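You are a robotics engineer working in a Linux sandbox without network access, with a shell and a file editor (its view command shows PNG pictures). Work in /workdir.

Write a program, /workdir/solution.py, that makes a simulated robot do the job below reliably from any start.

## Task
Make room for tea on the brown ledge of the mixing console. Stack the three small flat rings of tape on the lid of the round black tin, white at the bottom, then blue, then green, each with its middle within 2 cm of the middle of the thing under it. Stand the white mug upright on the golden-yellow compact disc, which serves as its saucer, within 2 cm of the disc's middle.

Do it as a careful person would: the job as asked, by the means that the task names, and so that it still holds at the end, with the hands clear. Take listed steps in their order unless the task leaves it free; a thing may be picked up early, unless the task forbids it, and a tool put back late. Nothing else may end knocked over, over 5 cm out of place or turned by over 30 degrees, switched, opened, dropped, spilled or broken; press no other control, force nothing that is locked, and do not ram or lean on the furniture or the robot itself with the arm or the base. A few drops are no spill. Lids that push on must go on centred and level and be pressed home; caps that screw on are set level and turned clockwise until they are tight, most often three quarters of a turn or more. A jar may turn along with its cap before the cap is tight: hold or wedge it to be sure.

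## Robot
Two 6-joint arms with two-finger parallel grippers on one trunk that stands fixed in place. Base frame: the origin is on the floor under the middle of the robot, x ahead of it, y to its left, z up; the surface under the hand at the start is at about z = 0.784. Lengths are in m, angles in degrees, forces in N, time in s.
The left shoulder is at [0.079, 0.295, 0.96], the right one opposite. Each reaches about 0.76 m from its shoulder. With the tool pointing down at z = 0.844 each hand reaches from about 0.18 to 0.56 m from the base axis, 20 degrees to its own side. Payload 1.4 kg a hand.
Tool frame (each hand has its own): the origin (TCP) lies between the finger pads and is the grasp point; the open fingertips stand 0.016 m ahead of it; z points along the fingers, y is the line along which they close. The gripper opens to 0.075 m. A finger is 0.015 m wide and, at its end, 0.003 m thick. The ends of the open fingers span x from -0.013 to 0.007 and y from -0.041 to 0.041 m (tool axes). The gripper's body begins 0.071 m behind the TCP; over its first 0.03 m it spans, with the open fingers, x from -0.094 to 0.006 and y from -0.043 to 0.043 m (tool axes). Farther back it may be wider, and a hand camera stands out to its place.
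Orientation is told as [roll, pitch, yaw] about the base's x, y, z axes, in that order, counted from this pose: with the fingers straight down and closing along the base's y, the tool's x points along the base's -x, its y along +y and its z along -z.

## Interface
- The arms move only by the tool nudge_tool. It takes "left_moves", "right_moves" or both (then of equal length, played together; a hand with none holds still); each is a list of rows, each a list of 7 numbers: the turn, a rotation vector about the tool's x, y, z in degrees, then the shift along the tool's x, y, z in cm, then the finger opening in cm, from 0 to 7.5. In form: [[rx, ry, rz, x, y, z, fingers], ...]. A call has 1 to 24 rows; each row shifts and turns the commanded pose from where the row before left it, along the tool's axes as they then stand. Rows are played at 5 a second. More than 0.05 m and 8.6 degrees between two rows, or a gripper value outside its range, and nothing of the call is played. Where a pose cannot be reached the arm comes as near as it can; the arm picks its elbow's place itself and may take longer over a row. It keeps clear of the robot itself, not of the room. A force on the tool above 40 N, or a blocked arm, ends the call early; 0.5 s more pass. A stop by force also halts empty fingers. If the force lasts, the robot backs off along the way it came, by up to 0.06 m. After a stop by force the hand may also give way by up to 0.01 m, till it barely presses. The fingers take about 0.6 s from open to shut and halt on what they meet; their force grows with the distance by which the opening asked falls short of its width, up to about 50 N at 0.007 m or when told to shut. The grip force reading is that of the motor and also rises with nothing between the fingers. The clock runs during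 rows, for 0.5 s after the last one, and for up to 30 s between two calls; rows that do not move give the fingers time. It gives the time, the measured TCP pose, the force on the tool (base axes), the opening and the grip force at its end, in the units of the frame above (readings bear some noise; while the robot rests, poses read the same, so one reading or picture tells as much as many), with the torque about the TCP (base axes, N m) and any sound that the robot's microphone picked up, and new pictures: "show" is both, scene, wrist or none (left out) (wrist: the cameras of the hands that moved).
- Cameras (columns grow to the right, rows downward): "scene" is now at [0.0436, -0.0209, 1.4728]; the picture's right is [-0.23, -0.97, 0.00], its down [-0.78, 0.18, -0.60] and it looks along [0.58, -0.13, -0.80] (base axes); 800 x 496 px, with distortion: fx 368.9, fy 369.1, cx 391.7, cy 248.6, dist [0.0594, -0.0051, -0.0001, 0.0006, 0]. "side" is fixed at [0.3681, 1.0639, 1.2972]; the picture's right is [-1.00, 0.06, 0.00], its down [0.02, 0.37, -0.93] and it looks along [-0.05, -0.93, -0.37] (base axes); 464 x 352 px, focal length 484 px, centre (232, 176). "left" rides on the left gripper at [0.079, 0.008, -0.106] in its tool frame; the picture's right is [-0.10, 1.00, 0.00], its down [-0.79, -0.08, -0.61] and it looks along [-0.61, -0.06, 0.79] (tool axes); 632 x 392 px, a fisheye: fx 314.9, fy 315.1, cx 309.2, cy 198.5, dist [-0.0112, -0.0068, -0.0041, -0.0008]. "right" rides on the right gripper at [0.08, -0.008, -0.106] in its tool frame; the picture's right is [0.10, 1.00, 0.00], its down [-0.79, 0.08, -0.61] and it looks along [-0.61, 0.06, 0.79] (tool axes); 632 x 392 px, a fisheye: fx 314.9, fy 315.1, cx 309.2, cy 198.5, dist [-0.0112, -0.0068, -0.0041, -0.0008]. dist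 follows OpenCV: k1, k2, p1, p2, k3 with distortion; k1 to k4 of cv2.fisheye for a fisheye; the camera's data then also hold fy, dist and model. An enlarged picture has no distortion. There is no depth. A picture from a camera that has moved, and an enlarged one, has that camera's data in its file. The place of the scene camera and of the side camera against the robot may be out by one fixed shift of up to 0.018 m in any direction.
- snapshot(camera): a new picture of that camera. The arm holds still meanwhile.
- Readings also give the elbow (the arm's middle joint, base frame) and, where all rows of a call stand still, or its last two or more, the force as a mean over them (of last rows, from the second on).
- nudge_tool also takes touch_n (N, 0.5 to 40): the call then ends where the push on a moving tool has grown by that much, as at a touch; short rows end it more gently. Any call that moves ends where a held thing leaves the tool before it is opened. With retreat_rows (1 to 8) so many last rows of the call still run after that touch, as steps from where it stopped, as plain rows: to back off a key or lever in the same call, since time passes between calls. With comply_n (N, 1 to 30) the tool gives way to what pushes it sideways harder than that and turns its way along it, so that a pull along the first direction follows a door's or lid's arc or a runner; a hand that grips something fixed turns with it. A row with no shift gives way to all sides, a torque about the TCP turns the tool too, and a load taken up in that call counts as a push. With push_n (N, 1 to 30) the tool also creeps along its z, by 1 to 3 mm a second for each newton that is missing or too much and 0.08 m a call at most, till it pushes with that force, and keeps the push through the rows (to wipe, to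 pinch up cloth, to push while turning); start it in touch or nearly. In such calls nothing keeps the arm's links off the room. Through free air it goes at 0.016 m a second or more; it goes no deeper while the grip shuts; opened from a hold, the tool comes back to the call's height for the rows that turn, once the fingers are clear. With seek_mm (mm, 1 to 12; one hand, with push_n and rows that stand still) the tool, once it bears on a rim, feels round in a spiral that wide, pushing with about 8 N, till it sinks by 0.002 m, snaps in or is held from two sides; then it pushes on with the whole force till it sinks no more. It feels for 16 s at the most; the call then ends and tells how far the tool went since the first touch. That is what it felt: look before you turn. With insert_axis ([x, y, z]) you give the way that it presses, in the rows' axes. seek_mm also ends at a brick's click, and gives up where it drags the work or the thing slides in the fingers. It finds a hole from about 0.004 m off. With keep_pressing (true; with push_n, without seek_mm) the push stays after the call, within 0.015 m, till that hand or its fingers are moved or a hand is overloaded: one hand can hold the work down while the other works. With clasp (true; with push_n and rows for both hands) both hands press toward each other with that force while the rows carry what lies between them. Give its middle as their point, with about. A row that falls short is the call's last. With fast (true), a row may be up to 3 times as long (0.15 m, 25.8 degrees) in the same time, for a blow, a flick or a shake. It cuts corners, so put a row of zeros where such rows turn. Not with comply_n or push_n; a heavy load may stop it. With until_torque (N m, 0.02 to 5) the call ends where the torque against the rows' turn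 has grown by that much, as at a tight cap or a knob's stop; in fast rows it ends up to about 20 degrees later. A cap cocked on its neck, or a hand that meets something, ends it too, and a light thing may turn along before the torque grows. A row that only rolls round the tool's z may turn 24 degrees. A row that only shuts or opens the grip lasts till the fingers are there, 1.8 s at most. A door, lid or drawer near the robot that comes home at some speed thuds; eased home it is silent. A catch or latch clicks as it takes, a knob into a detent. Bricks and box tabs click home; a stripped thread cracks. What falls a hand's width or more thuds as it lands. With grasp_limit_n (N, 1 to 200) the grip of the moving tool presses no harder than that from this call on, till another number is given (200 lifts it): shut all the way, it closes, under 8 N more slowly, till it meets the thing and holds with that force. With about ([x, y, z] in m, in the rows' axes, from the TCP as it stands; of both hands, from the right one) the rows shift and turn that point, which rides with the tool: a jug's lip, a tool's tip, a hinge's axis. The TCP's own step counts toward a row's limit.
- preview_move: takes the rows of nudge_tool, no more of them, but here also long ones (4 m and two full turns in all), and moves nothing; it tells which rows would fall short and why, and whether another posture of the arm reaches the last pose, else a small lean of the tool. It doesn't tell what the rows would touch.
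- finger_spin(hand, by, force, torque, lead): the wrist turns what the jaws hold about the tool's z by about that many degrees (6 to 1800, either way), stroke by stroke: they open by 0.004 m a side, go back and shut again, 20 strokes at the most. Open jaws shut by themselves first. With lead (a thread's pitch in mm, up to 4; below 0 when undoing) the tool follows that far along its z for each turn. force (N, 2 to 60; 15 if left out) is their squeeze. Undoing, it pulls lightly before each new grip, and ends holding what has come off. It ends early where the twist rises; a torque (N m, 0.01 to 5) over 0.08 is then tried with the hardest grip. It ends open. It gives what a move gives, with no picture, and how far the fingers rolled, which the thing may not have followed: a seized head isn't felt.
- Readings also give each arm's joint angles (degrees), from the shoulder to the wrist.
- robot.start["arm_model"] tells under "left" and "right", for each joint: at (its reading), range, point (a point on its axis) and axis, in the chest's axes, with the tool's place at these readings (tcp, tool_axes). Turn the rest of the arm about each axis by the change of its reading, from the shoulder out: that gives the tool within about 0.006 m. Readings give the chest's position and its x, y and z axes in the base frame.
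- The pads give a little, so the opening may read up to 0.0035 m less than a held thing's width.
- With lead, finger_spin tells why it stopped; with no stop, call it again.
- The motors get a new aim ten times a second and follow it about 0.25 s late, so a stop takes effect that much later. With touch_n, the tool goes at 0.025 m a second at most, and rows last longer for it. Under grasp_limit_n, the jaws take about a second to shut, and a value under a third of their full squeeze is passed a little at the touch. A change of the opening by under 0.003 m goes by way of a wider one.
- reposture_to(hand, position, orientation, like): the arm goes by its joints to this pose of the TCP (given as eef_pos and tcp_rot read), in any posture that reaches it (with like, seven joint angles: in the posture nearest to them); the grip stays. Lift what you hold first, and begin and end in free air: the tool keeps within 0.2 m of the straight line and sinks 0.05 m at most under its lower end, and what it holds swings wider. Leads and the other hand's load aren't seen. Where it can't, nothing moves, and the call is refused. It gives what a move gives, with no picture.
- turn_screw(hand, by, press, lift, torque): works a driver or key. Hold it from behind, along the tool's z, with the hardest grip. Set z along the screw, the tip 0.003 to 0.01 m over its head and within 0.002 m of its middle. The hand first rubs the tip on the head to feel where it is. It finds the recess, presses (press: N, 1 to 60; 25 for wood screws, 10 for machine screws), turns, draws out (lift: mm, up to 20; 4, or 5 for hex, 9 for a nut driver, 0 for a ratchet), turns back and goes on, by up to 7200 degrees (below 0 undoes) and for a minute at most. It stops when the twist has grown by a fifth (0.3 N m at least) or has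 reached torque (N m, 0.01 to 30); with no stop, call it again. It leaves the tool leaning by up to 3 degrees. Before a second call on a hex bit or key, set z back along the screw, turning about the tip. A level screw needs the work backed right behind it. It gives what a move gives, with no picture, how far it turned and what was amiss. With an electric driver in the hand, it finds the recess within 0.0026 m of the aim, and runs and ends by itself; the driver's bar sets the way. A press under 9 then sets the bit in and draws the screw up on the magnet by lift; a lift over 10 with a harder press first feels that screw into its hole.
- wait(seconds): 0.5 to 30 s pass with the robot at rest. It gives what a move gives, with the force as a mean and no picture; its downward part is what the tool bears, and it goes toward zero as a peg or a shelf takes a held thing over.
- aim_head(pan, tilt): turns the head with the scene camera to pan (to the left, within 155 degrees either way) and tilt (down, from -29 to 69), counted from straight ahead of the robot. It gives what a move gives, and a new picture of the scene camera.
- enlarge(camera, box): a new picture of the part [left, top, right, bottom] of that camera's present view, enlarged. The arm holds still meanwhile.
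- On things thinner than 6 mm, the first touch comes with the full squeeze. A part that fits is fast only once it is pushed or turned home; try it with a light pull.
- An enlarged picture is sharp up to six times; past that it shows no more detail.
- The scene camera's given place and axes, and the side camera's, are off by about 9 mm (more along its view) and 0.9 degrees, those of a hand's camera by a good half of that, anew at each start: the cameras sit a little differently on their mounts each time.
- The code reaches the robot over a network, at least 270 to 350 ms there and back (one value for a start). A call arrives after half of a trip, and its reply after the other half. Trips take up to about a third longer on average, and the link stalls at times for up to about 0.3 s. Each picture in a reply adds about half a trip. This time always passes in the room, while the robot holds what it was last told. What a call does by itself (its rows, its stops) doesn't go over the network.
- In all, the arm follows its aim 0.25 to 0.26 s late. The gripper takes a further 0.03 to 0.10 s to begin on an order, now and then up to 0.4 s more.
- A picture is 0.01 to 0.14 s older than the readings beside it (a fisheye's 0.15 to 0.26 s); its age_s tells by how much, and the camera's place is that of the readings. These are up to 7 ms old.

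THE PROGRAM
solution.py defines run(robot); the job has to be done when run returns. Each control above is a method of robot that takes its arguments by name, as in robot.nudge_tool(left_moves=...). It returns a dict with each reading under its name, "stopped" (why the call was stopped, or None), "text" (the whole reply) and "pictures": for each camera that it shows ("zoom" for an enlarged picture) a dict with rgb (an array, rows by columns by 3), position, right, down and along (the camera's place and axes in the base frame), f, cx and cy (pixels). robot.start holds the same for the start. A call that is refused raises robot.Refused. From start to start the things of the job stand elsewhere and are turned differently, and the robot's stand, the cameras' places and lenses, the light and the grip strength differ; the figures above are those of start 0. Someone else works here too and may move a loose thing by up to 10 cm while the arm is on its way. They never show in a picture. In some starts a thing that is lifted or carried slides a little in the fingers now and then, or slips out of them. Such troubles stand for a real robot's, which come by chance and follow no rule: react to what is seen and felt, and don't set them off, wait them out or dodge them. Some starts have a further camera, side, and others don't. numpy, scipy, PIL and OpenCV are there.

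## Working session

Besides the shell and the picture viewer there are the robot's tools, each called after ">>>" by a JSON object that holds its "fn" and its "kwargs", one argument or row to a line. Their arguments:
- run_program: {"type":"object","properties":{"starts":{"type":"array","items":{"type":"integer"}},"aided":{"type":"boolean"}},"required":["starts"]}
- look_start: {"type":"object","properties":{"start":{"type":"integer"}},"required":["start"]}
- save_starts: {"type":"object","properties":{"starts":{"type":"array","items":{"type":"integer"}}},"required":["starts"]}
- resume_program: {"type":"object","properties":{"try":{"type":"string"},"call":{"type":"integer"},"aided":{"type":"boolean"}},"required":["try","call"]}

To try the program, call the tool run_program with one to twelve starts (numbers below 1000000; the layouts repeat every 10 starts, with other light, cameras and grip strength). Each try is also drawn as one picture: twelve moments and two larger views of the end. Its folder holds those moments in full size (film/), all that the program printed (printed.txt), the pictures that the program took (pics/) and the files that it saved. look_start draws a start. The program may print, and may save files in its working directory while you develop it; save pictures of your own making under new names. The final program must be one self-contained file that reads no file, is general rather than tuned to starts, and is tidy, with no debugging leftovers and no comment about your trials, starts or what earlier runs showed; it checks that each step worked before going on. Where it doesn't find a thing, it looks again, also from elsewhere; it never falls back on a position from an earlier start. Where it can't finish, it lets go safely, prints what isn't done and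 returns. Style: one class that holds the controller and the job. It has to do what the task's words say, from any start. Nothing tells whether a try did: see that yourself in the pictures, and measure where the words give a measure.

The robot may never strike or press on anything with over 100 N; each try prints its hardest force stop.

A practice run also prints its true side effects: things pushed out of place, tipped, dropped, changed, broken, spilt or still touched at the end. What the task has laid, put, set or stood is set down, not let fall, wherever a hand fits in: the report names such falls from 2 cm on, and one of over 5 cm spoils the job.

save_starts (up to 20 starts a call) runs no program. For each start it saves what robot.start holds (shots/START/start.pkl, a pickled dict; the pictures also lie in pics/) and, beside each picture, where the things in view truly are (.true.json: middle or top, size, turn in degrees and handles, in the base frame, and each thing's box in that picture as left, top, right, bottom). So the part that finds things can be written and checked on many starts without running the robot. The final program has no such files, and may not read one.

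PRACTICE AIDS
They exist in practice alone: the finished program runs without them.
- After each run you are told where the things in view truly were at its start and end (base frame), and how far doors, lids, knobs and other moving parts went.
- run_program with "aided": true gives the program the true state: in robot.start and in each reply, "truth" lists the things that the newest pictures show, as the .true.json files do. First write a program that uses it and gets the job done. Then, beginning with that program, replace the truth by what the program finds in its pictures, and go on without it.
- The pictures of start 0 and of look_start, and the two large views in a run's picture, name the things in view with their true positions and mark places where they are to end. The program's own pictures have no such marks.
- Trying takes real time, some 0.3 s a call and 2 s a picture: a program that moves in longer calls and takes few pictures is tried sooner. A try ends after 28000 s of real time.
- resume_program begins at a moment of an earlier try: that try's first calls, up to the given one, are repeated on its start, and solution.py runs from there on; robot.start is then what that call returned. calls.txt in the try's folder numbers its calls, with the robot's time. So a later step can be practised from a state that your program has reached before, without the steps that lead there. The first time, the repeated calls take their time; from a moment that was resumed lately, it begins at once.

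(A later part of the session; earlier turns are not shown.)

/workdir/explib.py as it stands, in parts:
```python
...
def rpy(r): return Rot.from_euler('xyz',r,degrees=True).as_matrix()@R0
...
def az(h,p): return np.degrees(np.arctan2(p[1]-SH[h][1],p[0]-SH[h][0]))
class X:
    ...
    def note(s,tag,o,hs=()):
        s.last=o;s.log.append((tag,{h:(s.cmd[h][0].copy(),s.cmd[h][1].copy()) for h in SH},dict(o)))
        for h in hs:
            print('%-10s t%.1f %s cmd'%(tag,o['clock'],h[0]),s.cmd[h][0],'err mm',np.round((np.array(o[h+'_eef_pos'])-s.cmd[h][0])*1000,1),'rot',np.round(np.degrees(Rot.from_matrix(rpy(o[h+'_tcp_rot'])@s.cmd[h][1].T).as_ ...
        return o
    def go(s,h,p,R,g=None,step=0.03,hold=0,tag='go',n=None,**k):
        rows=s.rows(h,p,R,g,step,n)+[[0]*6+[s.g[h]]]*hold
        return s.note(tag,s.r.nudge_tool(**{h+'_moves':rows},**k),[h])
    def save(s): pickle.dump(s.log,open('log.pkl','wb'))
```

```bash
cd /workdir; ls runs/002_start0 runs/002_start0/pics; cut -c1-260 runs/002_start0/printed.txt | head -130
```

```text
runs/002_start0:
calls.txt
film
film.png
log.pkl
pics
printed.txt
solution.py

runs/002_start0/pics:
000_left.json
000_left.png
000_right.json
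000_right.png
000_scene.json
000_scene.png
000_side.json
000_side.png
004_scene.json
004_scene.png
005_zoom.json
005_zoom.png
006_left.json
006_left.png
007_left.json
007_left.png
007_scene.json
007_scene.png
008_left.json
008_left.png
008_scene.json
008_scene.png
009_left.json
009_left.png
009_scene.json
009_scene.png
010_left.json
010_left.png
010_scene.json
010_scene.png
011_zoom.json
011_zoom.png
031_left.json
031_left.png
032_side.json
032_side.png
parkL      t2.8 l cmd [0.22 0.48 1.02] err mm [-3.8 -2.2 -1.2] rot [-0.   0.7  0.5] F [-1.4, -2.2, -3.8] op 0.075 0.1 
parkR      t6.3 r cmd [ 0.2  -0.45  1.02] err mm [-3.8  2.4 -3.1] rot [ 0.4  0.4 -0.2] F [-2.1, 2.4, -2.5] op 0.075 0.1 
clock: 6.3
left_eef_pos: [0.2163, 0.478, 1.0189]
left_tcp_rot: [0.5, -9.6, 45.4]
left_ft_force: [-1.1, -1.7, -3.0]
left_ft_torque: [0.03, 0.03, 0.02]
left_opening: 0.075
left_grasp_force: 0.0
left_joint angles: [-48.2, -6.2, 0.0, 100.7, 75.9, 90.0, -2.8]
left_elbow: [0.0541, 0.2941, 1.2219]
right_eef_pos: [0.1962, -0.4476, 1.0169]
right_tcp_rot: [0.0, -9.5, -45.2]
right_ft_force: [-2.1, 2.4, -2.5]
right_ft_torque: [0.0, 0.05, -0.03]
right_opening: 0.075
right_grasp_force: 0.1
right_joint angles: [-47.1, -14.0, 0.0, 107.4, 77.0, 89.7, -1.9]
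right_elbow: [0.03, -0.2682, 1.216]
right joints allow a turn about the tool's z of: [130.0, -120.0]
chest position: [-0.0001, 0.0001, 0.96]
chest axes: [[1.0, 0.0, 0.0], [0.0, 1.0, 0.0], [0.0, 0.0, 1.0]]
head pan, tilt: [-13.1, 53.5]
clock: 7.8
left_eef_pos: [0.2163, 0.4781, 1.019]
left_tcp_rot: [0.5, -9.6, 45.4]
left_ft_force: [-1.6, -2.3, -1.6]
left_ft_torque: [0.03, 0.01, 0.04]
left_opening: 0.075
left_grasp_force: 0.1
left_joint angles: [-48.2, -6.2, 0.0, 100.7, 75.9, 90.0, -2.8]
left_elbow: [0.0541, 0.2941, 1.2219]
right_eef_pos: [0.1959, -0.4479, 1.0169]
right_tcp_rot: [-0.1, -9.5, -45.2]
right_ft_force: [-0.8, 2.0, -1.3]
right_ft_torque: [-0.01, 0.06, -0.02]
right_opening: 0.075
right_grasp_force: 0.2
right_joint angles: [-47.2, -14.0, 0.0, 107.4, 77.0, 89.8, -2.0]
right_elbow: [0.03, -0.2682, 1.216]
chest position: [-0.0001, 0.0001, 0.96]
chest axes: [[1.0, 0.0, 0.0], [0.0, 1.0, 0.0], [0.0, 0.0, 1.0]]
head pan, tilt: [0.1, 59.9]
2.03 times; it has an f, cx and cy of its own dict_keys(['zoom'])
{'position': array([0.0361, 0.0001, 1.463 ]), 'right': array([ 0.0012, -1.    ,  0.    ]), 'down': array([-0.8654, -0.0011, -0.5011]), 'along': array([ 0.5011,  0.0006, -0.8654]), 'f': 748.1, 'cx': 384.2, 'cy': 238.8, 'age_s': 0.043} (499, 800, 3)
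go         t11.2 l cmd [0.32 0.25 0.98] err mm [-3.5 -1.1 -0.7] rot [-0.3  0.2  0.5] F [-4.7, 1.6, -1.4] op 0.075 0.2 
clock: 11.2
left_eef_pos: [0.3165, 0.2489, 0.9793]
left_tcp_rot: [-0.3, -9.8, -9.4]
left_ft_force: [-4.7, 1.6, -1.4]
left_ft_torque: [0.01, 0.06, -0.01]
left_opening: 0.075
left_grasp_force: 0.2
left_joint angles: [11.0, -1.7, 0.0, 105.6, 66.4, 90.0, 1.6]
left_elbow: [0.0718, 0.2979, 1.2239]
right_eef_pos: [0.196, -0.448, 1.017]
right_tcp_rot: [-0.1, -9.6, -45.2]
right_ft_force: [-0.7, 1.9, -1.3]
right_ft_torque: [-0.03, 0.05, -0.06]
right_opening: 0.075
right_grasp_force: 0.1
right_joint angles: [-47.2, -14.0, 0.0, 107.4, 77.0, 89.8, -2.0]
right_elbow: [0.03, -0.2682, 1.216]
left joints allow a turn about the tool's z of: [120.0, -120.0]
chest position: [-0.0001, 0.0001, 0.96]
chest axes: [[1.0, 0.0, 0.0], [0.0, 1.0, 0.0], [0.0, 0.0, 1.0]]
head pan, tilt: [0.1, 59.9]
go         t13.5 l cmd [0.38 0.2  0.93] err mm [ 2.1 -2.4  4. ] rot [-0.3 -0.4  0.5] F [-1.2, 0.3, -0.2] op 0.075 0.1 
go         t16.2 l cmd [0.42 0.08 0.93] err mm [0.4 2.7 1.8] rot [-0.  -0.2  0.5] F [-3.8, 2.9, -1.0] op 0.075 0.0 
go         t19.0 l cmd [0.366 0.209 0.87 ] err mm [-2.2 -1.3 -0.7] rot [0.2 0.5 0.2] F [4.1, -0.8, -0.2] op 0.075 0.1 
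go         t21.1 l cmd [0.366 0.209 0.83 ] err mm [-1.1 -1.6  3.7] rot [-0.1 -0.5  0.2] F [-0.6, 0.2, 1.5] op 0.075 0.0 
{'position': array([0.2575, 0.2472, 0.9018]), 'right': array([0.3663, 0.9298, 0.0374]), 'down': array([ 0.4496, -0.212 ,  0.8676]), 'along': array([ 0.8146, -0.3009, -0.4957]), 'f': 918.0, 'cx': 313.2, 'cy': 408.7, 'age_s': 0.159} (632, 632, 3)
go         t23.6 l cmd [0.37 0.12 0.84] err mm [-2.8  0.4  1.4] rot [-0.4 -0.2 -0.1] F [-4.6, 2.8, 0.4] op 0.0651 0.0 
go         t24.8 l cmd [0.37  0.12  0.825] err mm [ 1.5 -3.   4.8] rot [-0.6 -0.4 -0.1] F [-1.2, 0.8, 2.0] op 0.0651 0.0 
down       t26.3 l cmd [0.37 0.12 0.82] err mm [ 1.3 -2.5  5.1] rot [-0.6 -0.3 -0.1] F [1.6, 0.2, 2.0] op 0.0651 0.1 
down       t27.8 l cmd [0.37  0.12  0.817] err mm [ 1.1 -2.1  4.2] rot [-0.6 -0.3 -0.1] F [0.8, 0.2, 2.1] op 0.0651 0.1 
down       t29.4 l cmd [0.37  0.12  0.814] err mm [ 1.1 -1.6  4. ] rot [-0.6 -0.3 -0. ] F [0.9, -0.3, 2.0] op 0.0651 0.1 
down       t30.9 l cmd [0.37  0.12  0.811] err mm [ 1.6 -2.   4.5] rot [-0.6 -0.3 -0. ] F [-0.2, -1.1, 2.3] op 0.0651 0.1 
down       t32.5 l cmd [0.37  0.12  0.808] err mm [ 1.7 -2.1  4. ] rot [-0.6 -0.3 -0. ] F [-0.1, -0.6, 1.6] op 0.0651 0.1 
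down       t33.9 l cmd [0.37  0.12  0.805] err mm [ 1.6 -1.4  4.2] rot [-0.6 -0.3  0.1] F [-0.8, -0.7, 1.5] op 0.0651 0.0 
down       t35.5 l cmd [0.37  0.12  0.802] err mm [ 1.8 -1.6  3.1] rot [-0.6 -0.3 -0. ] F [-0.2, -0.2, 1.2] op 0.0651 0.1 
down       t37.0 l cmd [0.37  0.12  0.799] err mm [ 1.7 -1.6  5.6] rot [-0.6 -0.3 -0. ] F [-0.7, 0.5, 4.8] op 0.0651 0.1 
down       t38.5 l cmd [0.37  0.12  0.796] err mm [ 1.6 -1.8  8.4] rot [-0.6 -0.3 -0. ] F [-1.1, 0.7, 5.9] op 0.0648 0.1 
down       t40.0 l cmd [0.37  0.12  0.793] err mm [ 1.5 -2.  11.2] rot [-0.6 -0.3 -0. ] F [-1.7, 1.4, 8.6] op 0.0648 0.0 
down       t41.5 l cmd [0.37 0.12 0.79] err mm [ 1.5 -1.9 14. ] rot [-0.6 -0.3 -0. ] F [-1.7, 1.5, 10.7] op 0.0648 0.0 
down       t43.0 l cmd [0.37  0.12  0.787] err mm [ 1.7 -1.9 16.9] rot [-0.6 -0.3 -0. ] F [-4.2, 1.7, 11.9] op 0.0648 0.1 
down       t44.5 l cmd [0.37  0.12  0.784] err mm [ 1.7 -1.9 19.7] rot [-0.6 -0.3 -0. ] F [-3.9, 2.0, 14.6] op 0.0648 0.2 
up         t47.2 l cmd [0.37  0.12  0.787] err mm [ 1.7 -1.9 16.8] rot [-0.6 -0.3 -0. ] F [-3.1, 2.5, 13.4] op 0.0648 0.0 
up         t48.7 l cmd [0.37 0.12 0.79] err mm [ 1.7 -1.9 14. ] rot [-0.6 -0.3 -0. ] F [-3.0, 1.5, 11.5] op 0.0648 0.1 
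up         t50.3 l cmd [0.37  0.12  0.793] err mm [ 1.7 -1.9 11.3] rot [-0.6 -0.3 -0. ] F [-3.0, 1.7, 9.1] op 0.0648 0.1 
up         t51.8 l cmd [0.37  0.12  0.796] err mm [ 1.8 -1.7  8.4] rot [-0.6 -0.3 -0. ] F [-1.4, 0.4, 7.1] op 0.0648 0.0 
up         t53.3 l cmd [0.37  0.12  0.799] err mm [ 1.7 -2.   5.6] rot [-0.6 -0.3 -0. ] F [-1.4, -0.4, 4.1] op 0.0648 0.0 
up         t54.8 l cmd [0.37  0.12  0.802] err mm [ 1.7 -1.9  2.8] rot [-0.6 -0.3 -0. ] F [-0.8, 1.3, 1.9] op 0.0648 0.1 
up         t56.3 l cmd [0.37  0.12  0.805] err mm [ 1.3 -2.   0. ] rot [-0.6 -0.3 -0. ] F [0.8, -0.1, 0.0] op 0.0651 0.1 
up         t57.8 l cmd [0.37  0.12  0.808] err mm [ 1.  -2.1 -2.8] rot [-0.6 -0.3 -0.1] F [1.3, 0.1, -1.0] op 0.0651 0.0 
up         t59.4 l cmd [0.37  0.12  0.811] err mm [-1.2 -0.7 -5.7] rot [-0.2  0.3 -0.1] F [0.2, 0.1, -2.8] op 0.0651 0.0 
up         t60.9 l cmd [0.37  0.12  0.814] err mm [-4.6  1.  -6.7] rot [ 0.2  1.  -0.1] F [0.2, 0.3, -2.9] op 0.0651 0.0 
up         t62.3 l cmd [0.37  0.12  0.817] err mm [-2.9  0.8 -6. ] rot [0.1 0.8 0. ] F [0.4, 0.1, -2.7] op 0.0651 0.0 
go         t63.5 l cmd [0.37 0.12 0.83] err mm [-3.9  1.7 -6.4] rot [0.1 0.8 0. ] F [-1.4, 0.5, -2.6] op 0.0651 0.1 
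touch      t66.0 l cmd [0.37 0.12 0.78] err mm [ 1.5 -2.  25. ] rot [-0.6 -0.3 -0. ] F [0.2, -0.2, 0.7] op 0.0651 0.1 stopped in row 8 (left hand): the force on the tool changed by as much as was asked; the commanded pose now lies on the row's line, as far alo
clock: 66.0
left_eef_pos: [0.3715, 0.118, 0.805]
left_tcp_rot: [-0.5, -22.5, -16.4]
left_ft_force: [0.2, -0.2, 0.7]
left_ft_torque: [0.0, 0.01, -0.01]
left_opening: 0.0651
left_grasp_force: 0.1
left_joint angles: [31.0, 21.4, 0.0, 122.2, 14.4, 95.0, 13.5]
left_elbow: [0.1598, 0.2399, 1.2061]
right_eef_pos: [0.1965, -0.4489, 1.0177]
right_tcp_rot: [-0.1, -9.8, -45.2]
right_ft_force: [-0.2, 0.0, 0.2]
right_ft_torque: [0.01, -0.01, 0.02]
right_opening: 0.075
right_grasp_force: 0.1
right_joint angles: [-47.2, -13.9, 0.0, 107.1, 77.0, 89.8, -2.1]
right_elbow: [0.031, -0.2681, 1.2158]
left joints allow a turn about the tool's z of: [140.0, -100.0]
chest position: [-0.0001, 0.0001, 0.96]
chest axes: [[1.0, 0.0, 0.0], [0.0, 1.0, 0.0], [0.0, 0.0, 1.0]]
head pan, tilt: [0.1, 59.9]
stopped in row 8 (left hand): the force on the tool changed by as much as was asked; the commanded pose now lies on the row's line, as far along as the tool got
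zero       t67.5 l cmd [0.37 0.12 0.78] err mm [ 1.5 -1.9 25. ] rot [-0.6 -0.3 -0. ] F [0.1, -0.5, 1.0] op 0.0651 0.0 
up5        t68.8 l cmd [0.37 0.12 0.83] err mm [ 0.2  0.  17.6] rot [-0.3  0.3  0. ] F [-1.4, 0.8, -2.2] op 0.0651 0.1 
up         t70.5 l cmd [0.37 0.12 0.93] err mm [ 0.2  0.  20. ] rot [-0.2  0.3 -0.1] F [0.4, 0.6, -2.2] op 0.0651 0.0 
```

View /workdir/runs/002_start0/film.png

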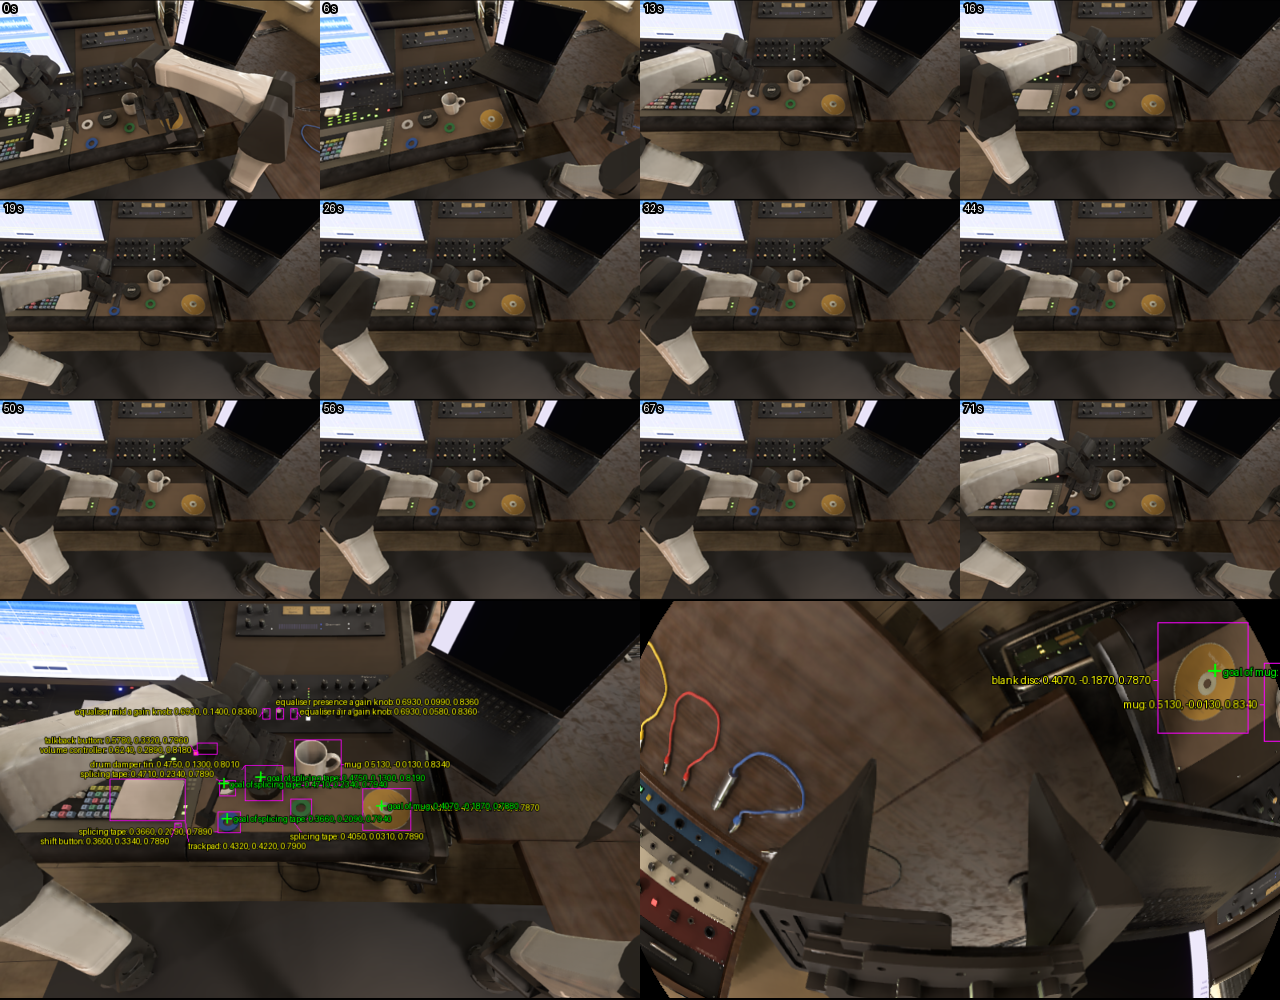

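```bash
cd /workdir; cat > mont.py <<'E'
import sys,numpy as np,cv2
def mont(ims,cols=2,gam=0.7,scale=1):
    ims=[cv2.resize(i,None,fx=scale,fy=scale,interpolation=cv2.INTER_AREA if scale<1 else cv2.INTER_CUBIC) if scale!=1 else i for i in ims]
    H=max(i.shape[0] for i in ims);W=max(i.shape[1] for i in ims)
    M=np.zeros(((len(ims)+cols-1)//cols*H,cols*W,3),np.uint8)
    for k,i in enumerate(ims): M[k//cols*H:k//cols*H+i.shape[0],k%cols*W:k%cols*W+i.shape[1]]=i
    return (255*(M/255.)**gam).astype(np.uint8)
if __name__=='__main__':
    cols=int(sys.argv[1]);scale=float(sys.argv[2])
    cv2.imwrite('pics/m.png',mont([cv2.imread(f) for f in sys.argv[3:]],cols,scale=scale))
E
cd runs/002_start0/pics; cd /workdir; D=runs/002_start0/pics; python3 mont.py 2 1 $D/005_zoom.png $D/011_zoom.png; cp pics/m.png pics/m1.png; python3 mont.py 2 1 $D/007_left.png $D/008_left.png $D/009_left.png $D/010_left.png $D/031_left.png $D/032_side.png
```

```text
(no output)
```

View /workdir/pics/m1.png

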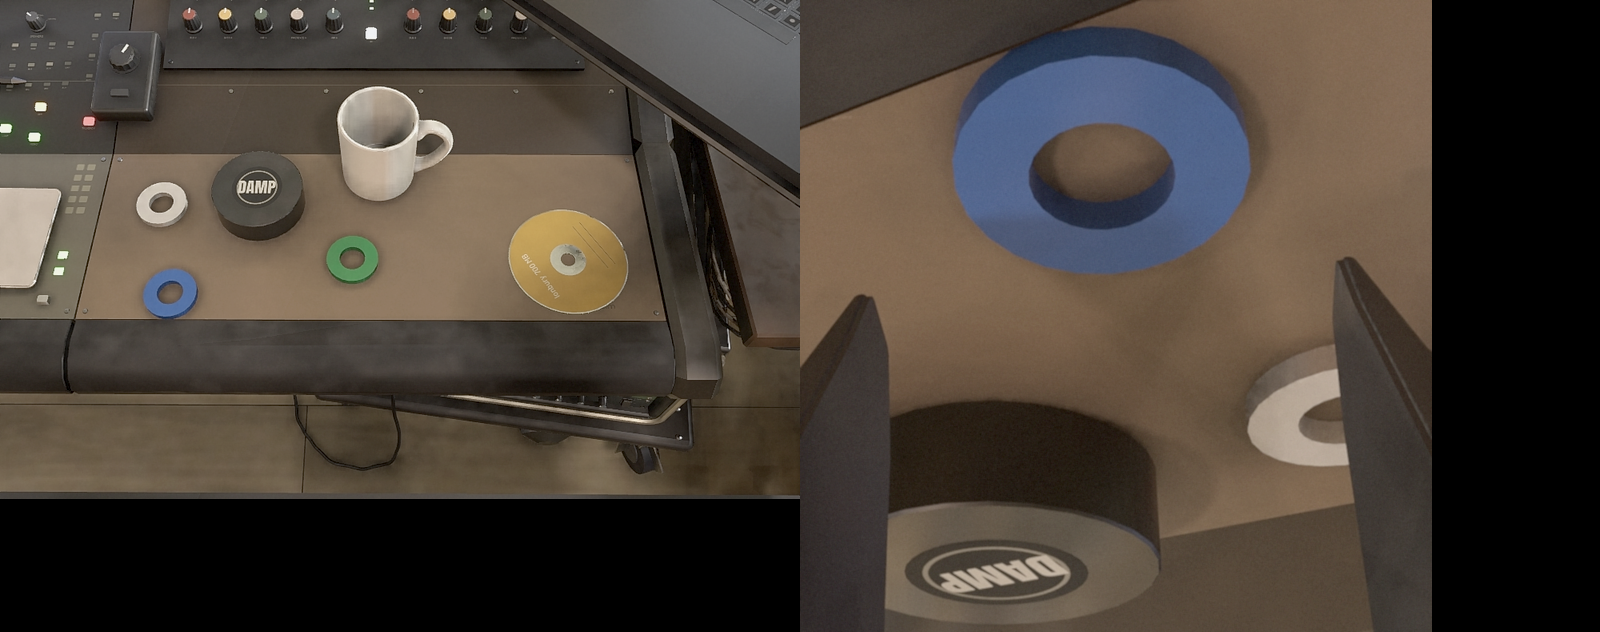

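View /workdir/pics/m.png

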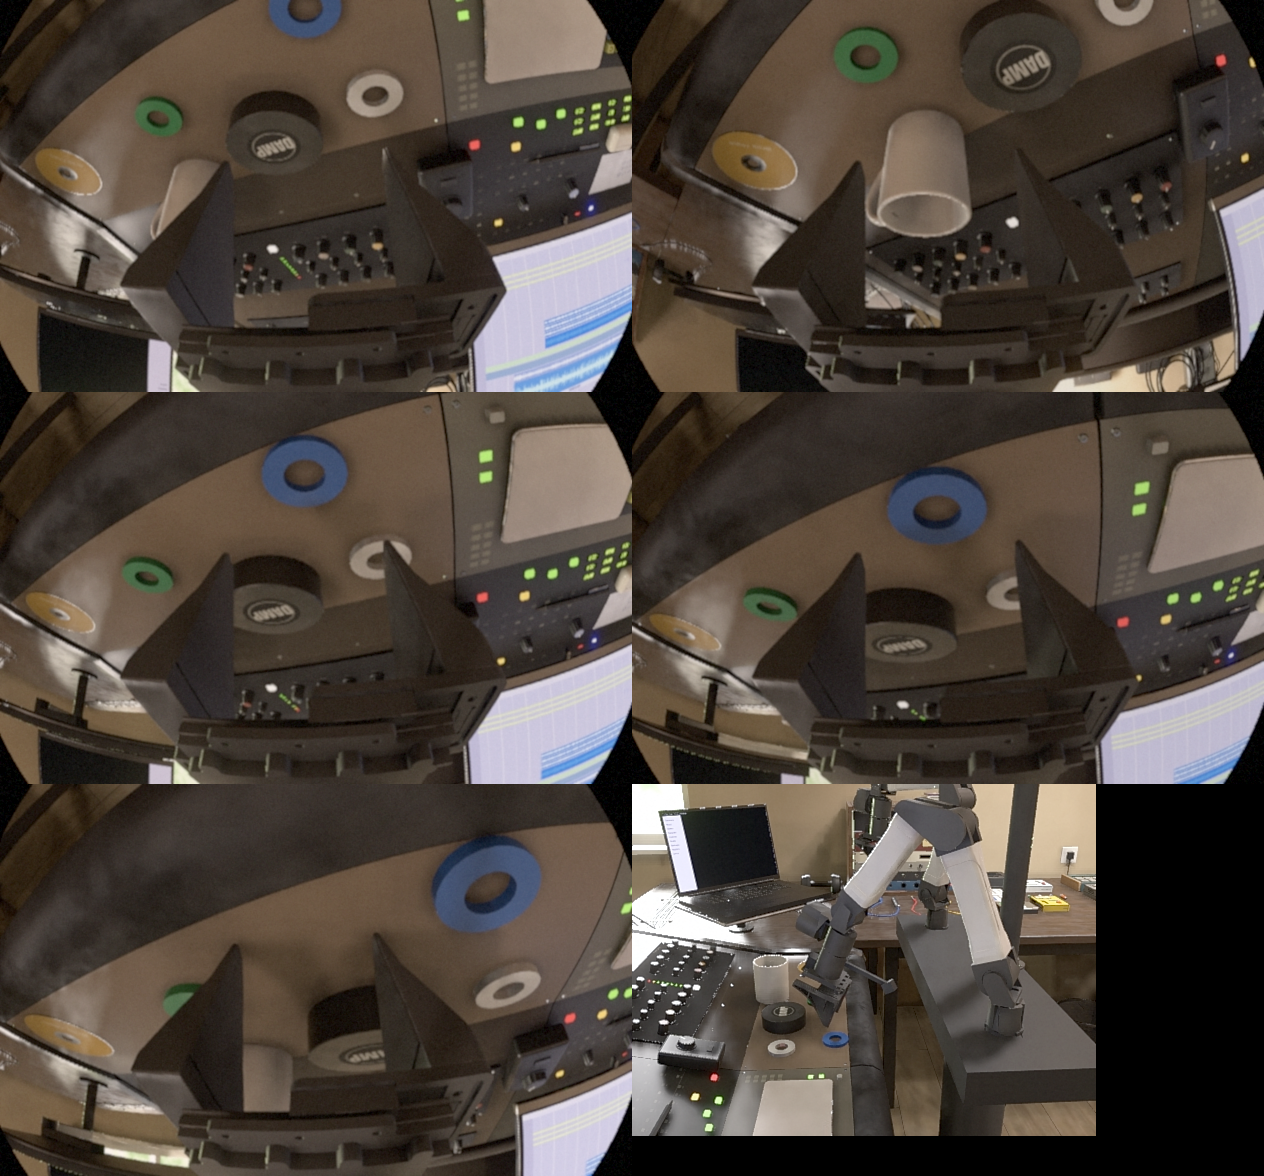

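```bash
cd /workdir; cat > e2.py <<'E'
def run(robot):
    x=X(robot)
    try:
        x.go('left',[0.22,0.48,1.02],rpy([0,-10,45]),tag='parkL')
        x.go('right',[0.2,-0.45,1.02],rpy([0,-10,-45]),tag='parkR')
        x.note('head',robot.aim_head(pan=0,tilt=55))
        x.note('zoom',robot.enlarge(camera='scene',box=[200,100,700,410]))
        x.go('left',[0.36,0.2,1.08],rpy([0,-45,-20]))
        R=rpy([0,-100,-50])
        x.go('left',[0.36,-0.06,1.15],R)
        x.note('head',robot.aim_head(pan=0,tilt=48))
        for roll in (-60,30,100):
            RR=R@Rot.from_euler('z',roll,degrees=True).as_matrix()
            x.go('left',[0.36,-0.06,1.15],RR,hold=2)
            x.note('zoomG',robot.enlarge(camera='scene',box=[120,80,560,420]))
        x.go('left',[0.36,-0.06,1.15],R)
        x.go('left',[0.36,0.2,1.08],rpy([0,-45,-20]))
        p=[0.36,0.12,0.88]
        x.go('left',p,rpy([0,-22,az('left',p)]),hold=2)
        for g in (7.5,5,2.5,0):
            x.go('left',p,x.cmd['left'][1],g=g,hold=4,show='wrist',tag='fing')
            x.note('zoomF',robot.enlarge(camera='left',box=[200,110,420,260]))
        x.go('left',[0.22,0.48,1.02],rpy([0,-10,45]),g=7.5,tag='parkL')
        x.go('right',[0.3,-0.25,1.02],rpy([0,-30,0]),show='wrist',hold=2)
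        for p,t,y in (([0.36,-0.2,0.93],-25,10),([0.36,-0.1,0.93],-40,-10),([0.36,-0.05,0.90],-25,40),([0.36,-0.1,0.85],-25,35)):
            x.go('right',p,rpy([0,t,y]),show='wrist',hold=2)
        p=x.cmd['right'][0]
        for g in (7.5,0):
            x.go('right',p,x.cmd['right'][1],g=g,hold=4,show='wrist',tag='fing')
            x.note('zoomF',robot.enlarge(camera='right',box=[200,110,420,260]))
    finally: x.save()
E
cat explib.py e2.py > solution.py
```

```text
(no output)
```

>>> {"fn": "run_program", "kwargs": {
  "starts": [10],
  "aided": true
}}

```text
start 10: the program ran to its end; ended at 69 s after 34 calls; force stops 0; side effects: none; picture: runs/003_start10/film.png
truly, at the start (base frame, m): splicing tape middle [0.471, 0.234, 0.789], turned -42.0 degrees; drum damper tin middle [0.475, 0.13, 0.801], turned -90.0 degrees; splicing tape middle [0.366, 0.209, 0.789], turned 131.0 degrees; splicing tape middle [0.405, 0.031, 0.789], turned -65.0 degrees; mug middle [0.513, -0.013, 0.834], turned -90.0 degrees; blank disc middle [0.407, -0.187, 0.787], turned 31.0 degrees; shift button middle [0.36, 0.334, 0.789], slid to -0.0 (shut 0.0, open 0.002); volume controller cut button middle [0.591, 0.289, 0.828], slid to -0.0 (shut 0.0, open 0.002); trackpad middle [0.432, 0.422, 0.79], turned -91.0 degrees; volume controller trim knob middle [0.631, 0.289, 0.841], turned to 162.0 degrees (shut 0.0, open 270.0); volume controller middle [0.624, 0.289, 0.818], turned -90.0 degrees; number pad key middle [0.386, 0.512, 0.791], slid to -0.0 (shut 0.0, open 0.002); loop button middle [0.569, 0.424, 0.794], slid to -0.0 (shut 0.0, open 0.002); number pad key middle [0.405, 0.512, 0.791], slid to -0.0 (shut 0.0, open 0.002); number pad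 key middle [0.424, 0.512, 0.791], slid to -0.0 (shut 0.0, open 0.002); number pad key middle [0.443, 0.512, 0.791], slid to -0.0 (shut 0.0, open 0.002)
truly, at the end (base frame, m): splicing tape middle [0.471, 0.234, 0.789], turned -42.0 degrees; drum damper tin middle [0.475, 0.13, 0.801], turned -90.0 degrees; splicing tape middle [0.366, 0.209, 0.789], turned 131.0 degrees; splicing tape middle [0.405, 0.031, 0.789], turned -65.0 degrees; mug middle [0.513, -0.013, 0.834], turned -90.0 degrees; blank disc middle [0.407, -0.187, 0.787], turned 31.0 degrees; number pad key middle [0.386, 0.512, 0.791], slid to -0.0 (shut 0.0, open 0.002); number pad key middle [0.386, 0.53, 0.791], slid to -0.0 (shut 0.0, open 0.002); number pad key middle [0.386, 0.549, 0.791], slid to -0.0 (shut 0.0, open 0.002); number pad key middle [0.405, 0.512, 0.791], slid to -0.0 (shut 0.0, open 0.002); number pad key middle [0.386, 0.568, 0.791], slid to -0.0 (shut 0.0, open 0.002); number pad key middle [0.405, 0.53, 0.791], slid to -0.0 (shut 0.0, open 0.002); number pad key middle [0.405, 0.549, 0.791], slid to -0.0 (shut 0.0, open 0.002); shift button middle [0.36, 0.334, 0.789], slid to -0.0 (shut 0.0, open 0.002); east key middle [0.386, 0.594, 0.791], slid to -0.0 (shut 0.0, open 0.002); number pad key middle [0.424, 0.512, 0.791], slid to -0.0 (shut 0.0, open 0.002)
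truly, parts that move: shift button slides from 0 (shut) to 2 (open) mm: -0 at the start, -0 to -0 on the way, -0 at the end; volume controller cut button slides from 0 (shut) to 2 (open) mm: -0 at the start, -0 to -0 on the way, -0 at the end; volume controller trim knob turns from 0 (shut) to 270 (open) degrees: 162 at the start, 162 to 162 on the way, 162 at the end; number pad key slides from 0 (shut) to 2 (open) mm: -0 at the start, -0 to -0 on the way, -0 at the end; loop button slides from 0 (shut) to 2 (open) mm: -0 at the start, -0 to -0 on the way, -0 at the end; east key slides from 0 (shut) to 2 (open) mm: -0 at the start, -0 to -0 on the way, -0 at the end; talkback button slides from 0 (shut) to 2 (open) mm: -0 at the start, -0 to -0 on the way, -0 at the end; mono button slides from 0 (shut) to 2 (open) mm: -0 at the start, -0 to -0 on the way, -0 at the end
 [ 0.2  -0.45  1.02] err mm [-2.4  1.3 -1.9] rot [ 0.1  0.4 -0. ] F [-1.8, 2.2, -2.7] op 0.0751 0.0 
go         t11.8 l cmd [0.36 0.2  1.08] err mm [-4.1  1.  -2.4] rot [-0.2  0.7  0.4] F [-4.2, 2.9, -5.6] op 0.0751 0.1 
go         t14.4 l cmd [ 0.36 -0.06  1.15] err mm [2.4 2.1 1.3] rot [-0.2  0.1  0.5] F [0.8, 2.0, 2.6] op 0.0751 0.2 
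go         t18.9 l cmd [ 0.36 -0.06  1.15] err mm [-0.7 -0.7  4.7] rot [ 0.1 -0.6  0.2] F [-0.8, -0.9, 1.6] op 0.0751 0.1 
go         t23.3 l cmd [ 0.36 -0.06  1.15] err mm [0.4 0.8 1. ] rot [-0.2  0.2 -0. ] F [0.0, 1.5, 0.8] op 0.0751 0.0 
go         t27.3 l cmd [ 0.36 -0.06  1.15] err mm [0.1 0.2 5.5] rot [-0.6  0.  -0. ] F [0.2, 0.9, 1.3] op 0.0751 0.1 
go         t31.6 l cmd [ 0.36 -0.06  1.15] err mm [ 1.4 -1.  -6.5] rot [0.5 0.5 0.2] F [1.7, -2.4, -2.7] op 0.0751 0.0 
go         t34.1 l cmd [0.36 0.2  1.08] err mm [-1.2 -0.9 -1.8] rot [-0.1  0.2  0.1] F [-4.1, 0.8, -5.9] op 0.0751 0.0 
go         t36.9 l cmd [0.36 0.12 0.88] err mm [-1.4  0.4  1.2] rot [-0.1 -0.1  0.1] F [-2.0, 1.0, 0.8] op 0.0751 0.0 
fing       t38.8 l cmd [0.36 0.12 0.88] err mm [-1.4  0.1  1.3] rot [-0.1 -0.1  0.1] F [-1.6, 2.7, -1.0] op 0.0751 0.0 
fing       t41.5 l cmd [0.36 0.12 0.88] err mm [-0.9 -0.2  0.4] rot [0.1 0.1 0.1] F [-2.6, 1.7, -0.4] op 0.05 0.1 
fing       t44.2 l cmd [0.36 0.12 0.88] err mm [-0.9 -0.5  0.5] rot [0.1 0.1 0.1] F [-1.8, 1.6, -0.5] op 0.025 0.2 
fing       t46.9 l cmd [0.36 0.12 0.88] err mm [-0.8 -0.6  0.5] rot [0.1 0.1 0.1] F [-1.7, 0.8, -0.9] op 0.0 38.5 
parkL      t51.2 l cmd [0.22 0.48 1.02] err mm [ 0.2 -1.5 -1.8] rot [-0.2  0.1 -0.1] F [-2.1, -5.1, -3.7] op 0.0751 0.0 
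go         t54.0 r cmd [ 0.3  -0.25  1.02] err mm [-2.   0.9  0.4] rot [ 0.3 -0.1 -0.1] F [-0.7, 0.2, -1.2] op 0.0751 0.0 
go         t56.2 r cmd [ 0.36 -0.2   0.93] err mm [-2.6 -2.6 -1.8] rot [-0.2  0.5 -0.7] F [-2.9, -1.9, -0.5] op 0.0751 0.1 
go         t58.4 r cmd [ 0.36 -0.1   0.93] err mm [-2.1 -1.8  0.8] rot [0.2 0.1 0.3] F [-2.5, -3.3, -0.2] op 0.0751 0.0 
go         t61.4 r cmd [ 0.36 -0.05  0.9 ] err mm [-1.1 -1.   1.4] rot [ 0.3 -0.4 -0. ] F [-3.8, -1.3, -1.5] op 0.0751 0.1 
go         t63.3 r cmd [ 0.36 -0.1   0.85] err mm [-1.  -1.6 -3.4] rot [-0.3  0.4 -0.1] F [2.4, 2.7, -0.5] op 0.0751 0.1 
fing       t65.3 r cmd [ 0.36 -0.1   0.85] err mm [-1.1 -1.7 -3.4] rot [-0.3  0.4 -0.1] F [2.7, 1.7, -0.3] op 0.0751 0.1 
fing       t68.2 r cmd [ 0.36 -0.1   0.85] err mm [-1.7 -1.9 -4.1] rot [-0.3  0.4 -0.1] F [2.1, 1.1, -1.6] op 0.0 33.3
```

```bash
cd /workdir; cat > cam.py <<'E'
import numpy as np, pickle, cv2
from scipy.spatial.transform import Rotation as Rot
from kin import rpy
np.set_printoptions(precision=4,suppress=True,linewidth=200)
def project(p,P):
    P=np.asarray(P,float)
    c=(P-p['position'])@np.array([p['right'],p['down'],p['along']]).T
    x,y,z=c[...,0],c[...,1],c[...,2]
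    m=p.get('model')
    if m=='fisheye':
        r=np.hypot(x,y)+1e-12;t=np.arctan2(r,z);k=p['dist'];t2=t*t
        d=t*(1+t2*(k[0]+t2*(k[1]+t2*(k[2]+t2*k[3]))))
        u,v=x/r*d,y/r*d
    else:
        u,v=x/z,y/z
        if m=='radial':
            k1,k2,p1,p2,k3=p['dist'];r2=u*u+v*v;g=1+r2*(k1+r2*(k2+r2*k3))
            u,v=u*g+2*p1*u*v+p2*(r2+2*u*u),v*g+p1*(r2+2*v*v)+2*p2*u*v
    return np.stack([p['cx']+p['f']*u,p['cy']+p.get('fy',p['f'])*v],-1)
def ray(p,uv):
    from scipy.optimize import least_squares
    A=np.array([p['right'],p['down'],p['along']])
    r=least_squares(lambda a:project(p,p['position']+np.r_[a,1]@A)-uv,[0,0.])
    d=np.r_[r.x,1]@A
    return d/np.linalg.norm(d)
def onplane(p,uv,z):
    d=ray(p,uv);return p['position']+d*(z-p['position'][2])/d[2]
def load(run): 
    import glob
    return pickle.load(open(glob.glob(f'runs/{run:03d}_*/log.pkl')[0],'rb'))
def bgr(p): return np.ascontiguousarray(p['rgb'][...,::-1])
E
python3 -c "
from cam import *
from mont import mont
L=load(3)
ims=[]
for i,(t,c,o) in enumerate(L):
    if t=='zoomG':
        p=o['pictures']['zoom'];im=bgr(p)
        P=np.array(o['left_eef_pos']);R=rpy(o['left_tcp_rot'])
        print(i,'view dir in tool',R.T@(P-p['position']))
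        for a,col in zip(np.eye(3),((0,0,255),(0,255,0),(255,0,0))):
            for k in range(-4,3):
                u=project(p,P+R@a*0.05*k);cv2.circle(im,tuple(np.int32(u)),2,col,-1)
        B=np.array([[x,y,z] for x in(-.094,.006) for y in (-.043,.043) for z in (-.071,-.101)])
        U=np.int32(project(p,P+B@R.T))
        for a in range(8):
            for b in (1,2,4):
                if not a&b: cv2.line(im,tuple(U[a]),tuple(U[a|b]),(0,255,255),1)
        ims.append(im)
ims.append(bgr(L[4][2]['pictures']['zoom']))
cv2.imwrite('pics/m.png',mont(ims,2,0.55))
"
```

```text
Traceback (most recent call last):
  File "<string>", line 9, in <module>
    P=np.array(o['left_eef_pos']);R=rpy(o['left_tcp_rot'])
               ~^^^^^^^^^^^^^^^^
KeyError: 'left_eef_pos'
```

View /workdir/pics/m.png

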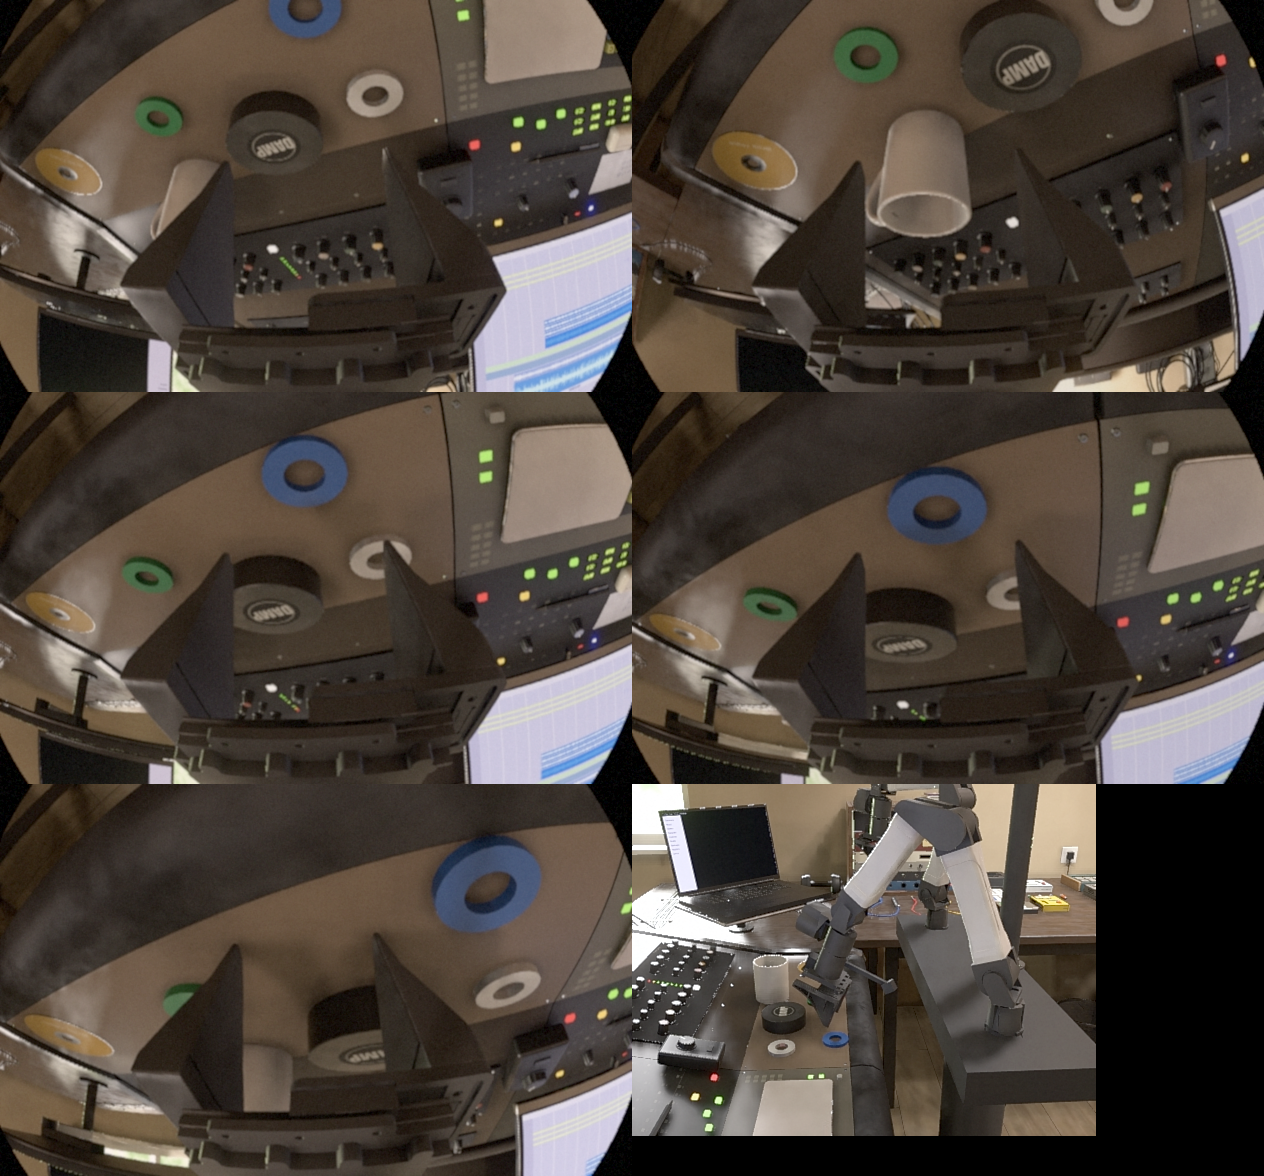

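```bash
cd /workdir; python3 -c "
from cam import *
from mont import mont
L=load(3)
ims=[]
for i,(t,c,o) in enumerate(L):
    if t=='zoomG':
        print(o.keys())
        p=o['pictures']['zoom'];im=bgr(p);o=L[i-1][2]
        P=np.array(o['left_eef_pos']);R=rpy(o['left_tcp_rot'])
        print(i,'view dir in tool',R.T@(P-p['position']))
        for a,col in zip(np.eye(3),((0,0,255),(0,255,0),(255,0,0))):
            for k in range(-4,3):
                u=project(p,P+R@a*0.05*k);cv2.circle(im,tuple(np.int32(u)),2,col,-1)
        B=np.array([[x,y,z] for x in(-.094,.006) for y in (-.043,.043) for z in (-.071,-.101)])
        U=np.int32(project(p,P+B@R.T))
        for a in range(8):
            for b in (1,2,4):
                if not a&b: cv2.line(im,tuple(U[a]),tuple(U[a|b]),(0,255,255),1)
        ims.append(im)
ims.append(bgr(L[4][2]['pictures']['zoom']))
cv2.imwrite('pics/m.png',mont(ims,2,0.55))
"
```

```text
dict_keys(['stopped', 'text', '1.50 times; it has an f, cx and cy of its own', 'truth', 'pictures'])
9 view dir in tool [0.018  0.4139 0.1811]
dict_keys(['stopped', 'text', '1.50 times; it has an f, cx and cy of its own', 'truth', 'pictures'])
11 view dir in tool [ 0.4174 -0.0115  0.1816]
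dict_keys(['stopped', 'text', '1.50 times; it has an f, cx and cy of its own', 'truth', 'pictures'])
13 view dir in tool [ 0.1328 -0.3928  0.1798]
```

View /workdir/pics/m.png

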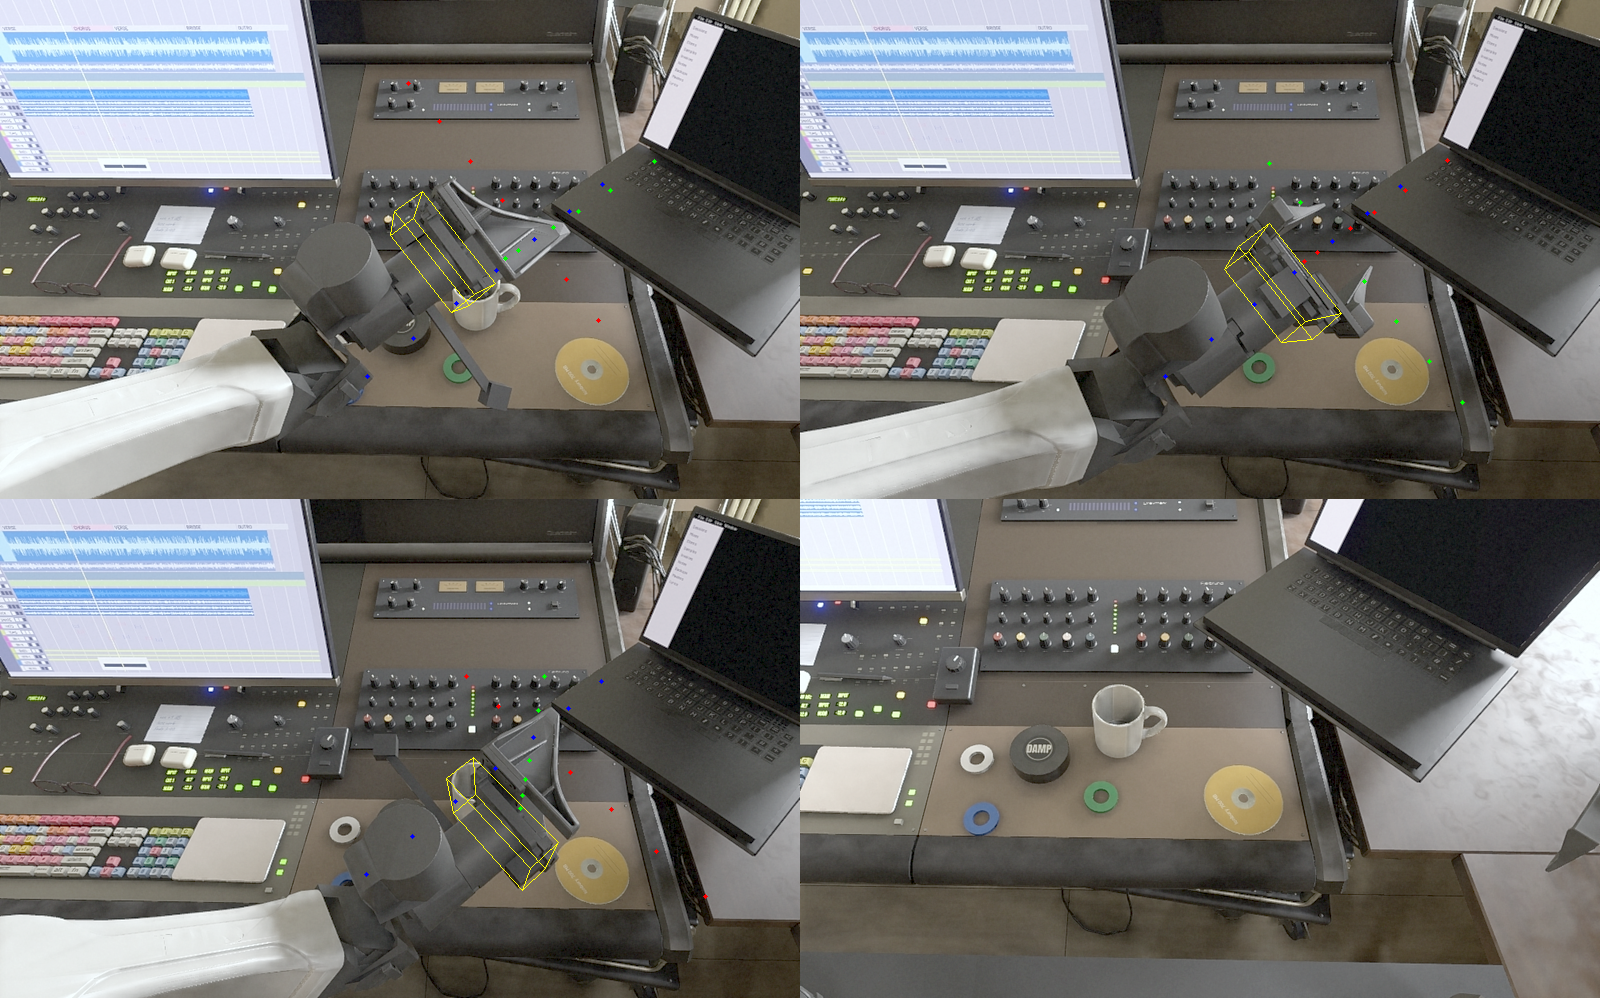

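```bash
cd /workdir; python3 -c "
from cam import *
from mont import mont
L=load(3)
ims=[]
def rect(i,ax,off):
    p=L[i][2]['pictures']['zoom'];im=bgr(p);o=L[i-1][2]
    P=np.array(o['left_eef_pos']);R=rpy(o['left_tcp_rot'])
    s=0.00035
    a,z=np.meshgrid(np.arange(-.13,.12,s),np.arange(-.17,.04,s))
    T=np.zeros(a.shape+(3,));T[...,ax]=a;T[...,1-ax]=off;T[...,2]=z
    U=project(p,P+T@R.T).astype(np.float32)
    r=mont([cv2.remap(im,U[...,0],U[...,1],cv2.INTER_CUBIC)],1,0.5)
    for k in range(-12,12,2):
        x=int((k/100+.13)/s);r[::4,x]=(0,0,255) if k==0 else (0,255,255);cv2.putText(r,str(k),(x,12),0,0.4,(0,0,255))
    for k in range(-16,4,2):
        x=int((k/100+.17)/s);r[x,::4]=(0,0,255) if k==0 else (0,255,255);cv2.putText(r,str(k),(0,x),0,0.4,(0,0,255))
    return r
cv2.imwrite('pics/m.png',np.hstack([rect(9,0,-0.04),rect(11,1,0.0)]))
ims=[bgr(o['pictures']['zoom']) for t,c,o in L if t=='zoomF']
cv2.imwrite('pics/m1.png',mont(ims,3,0.6,0.8))
"
```

```text
(no output)
```

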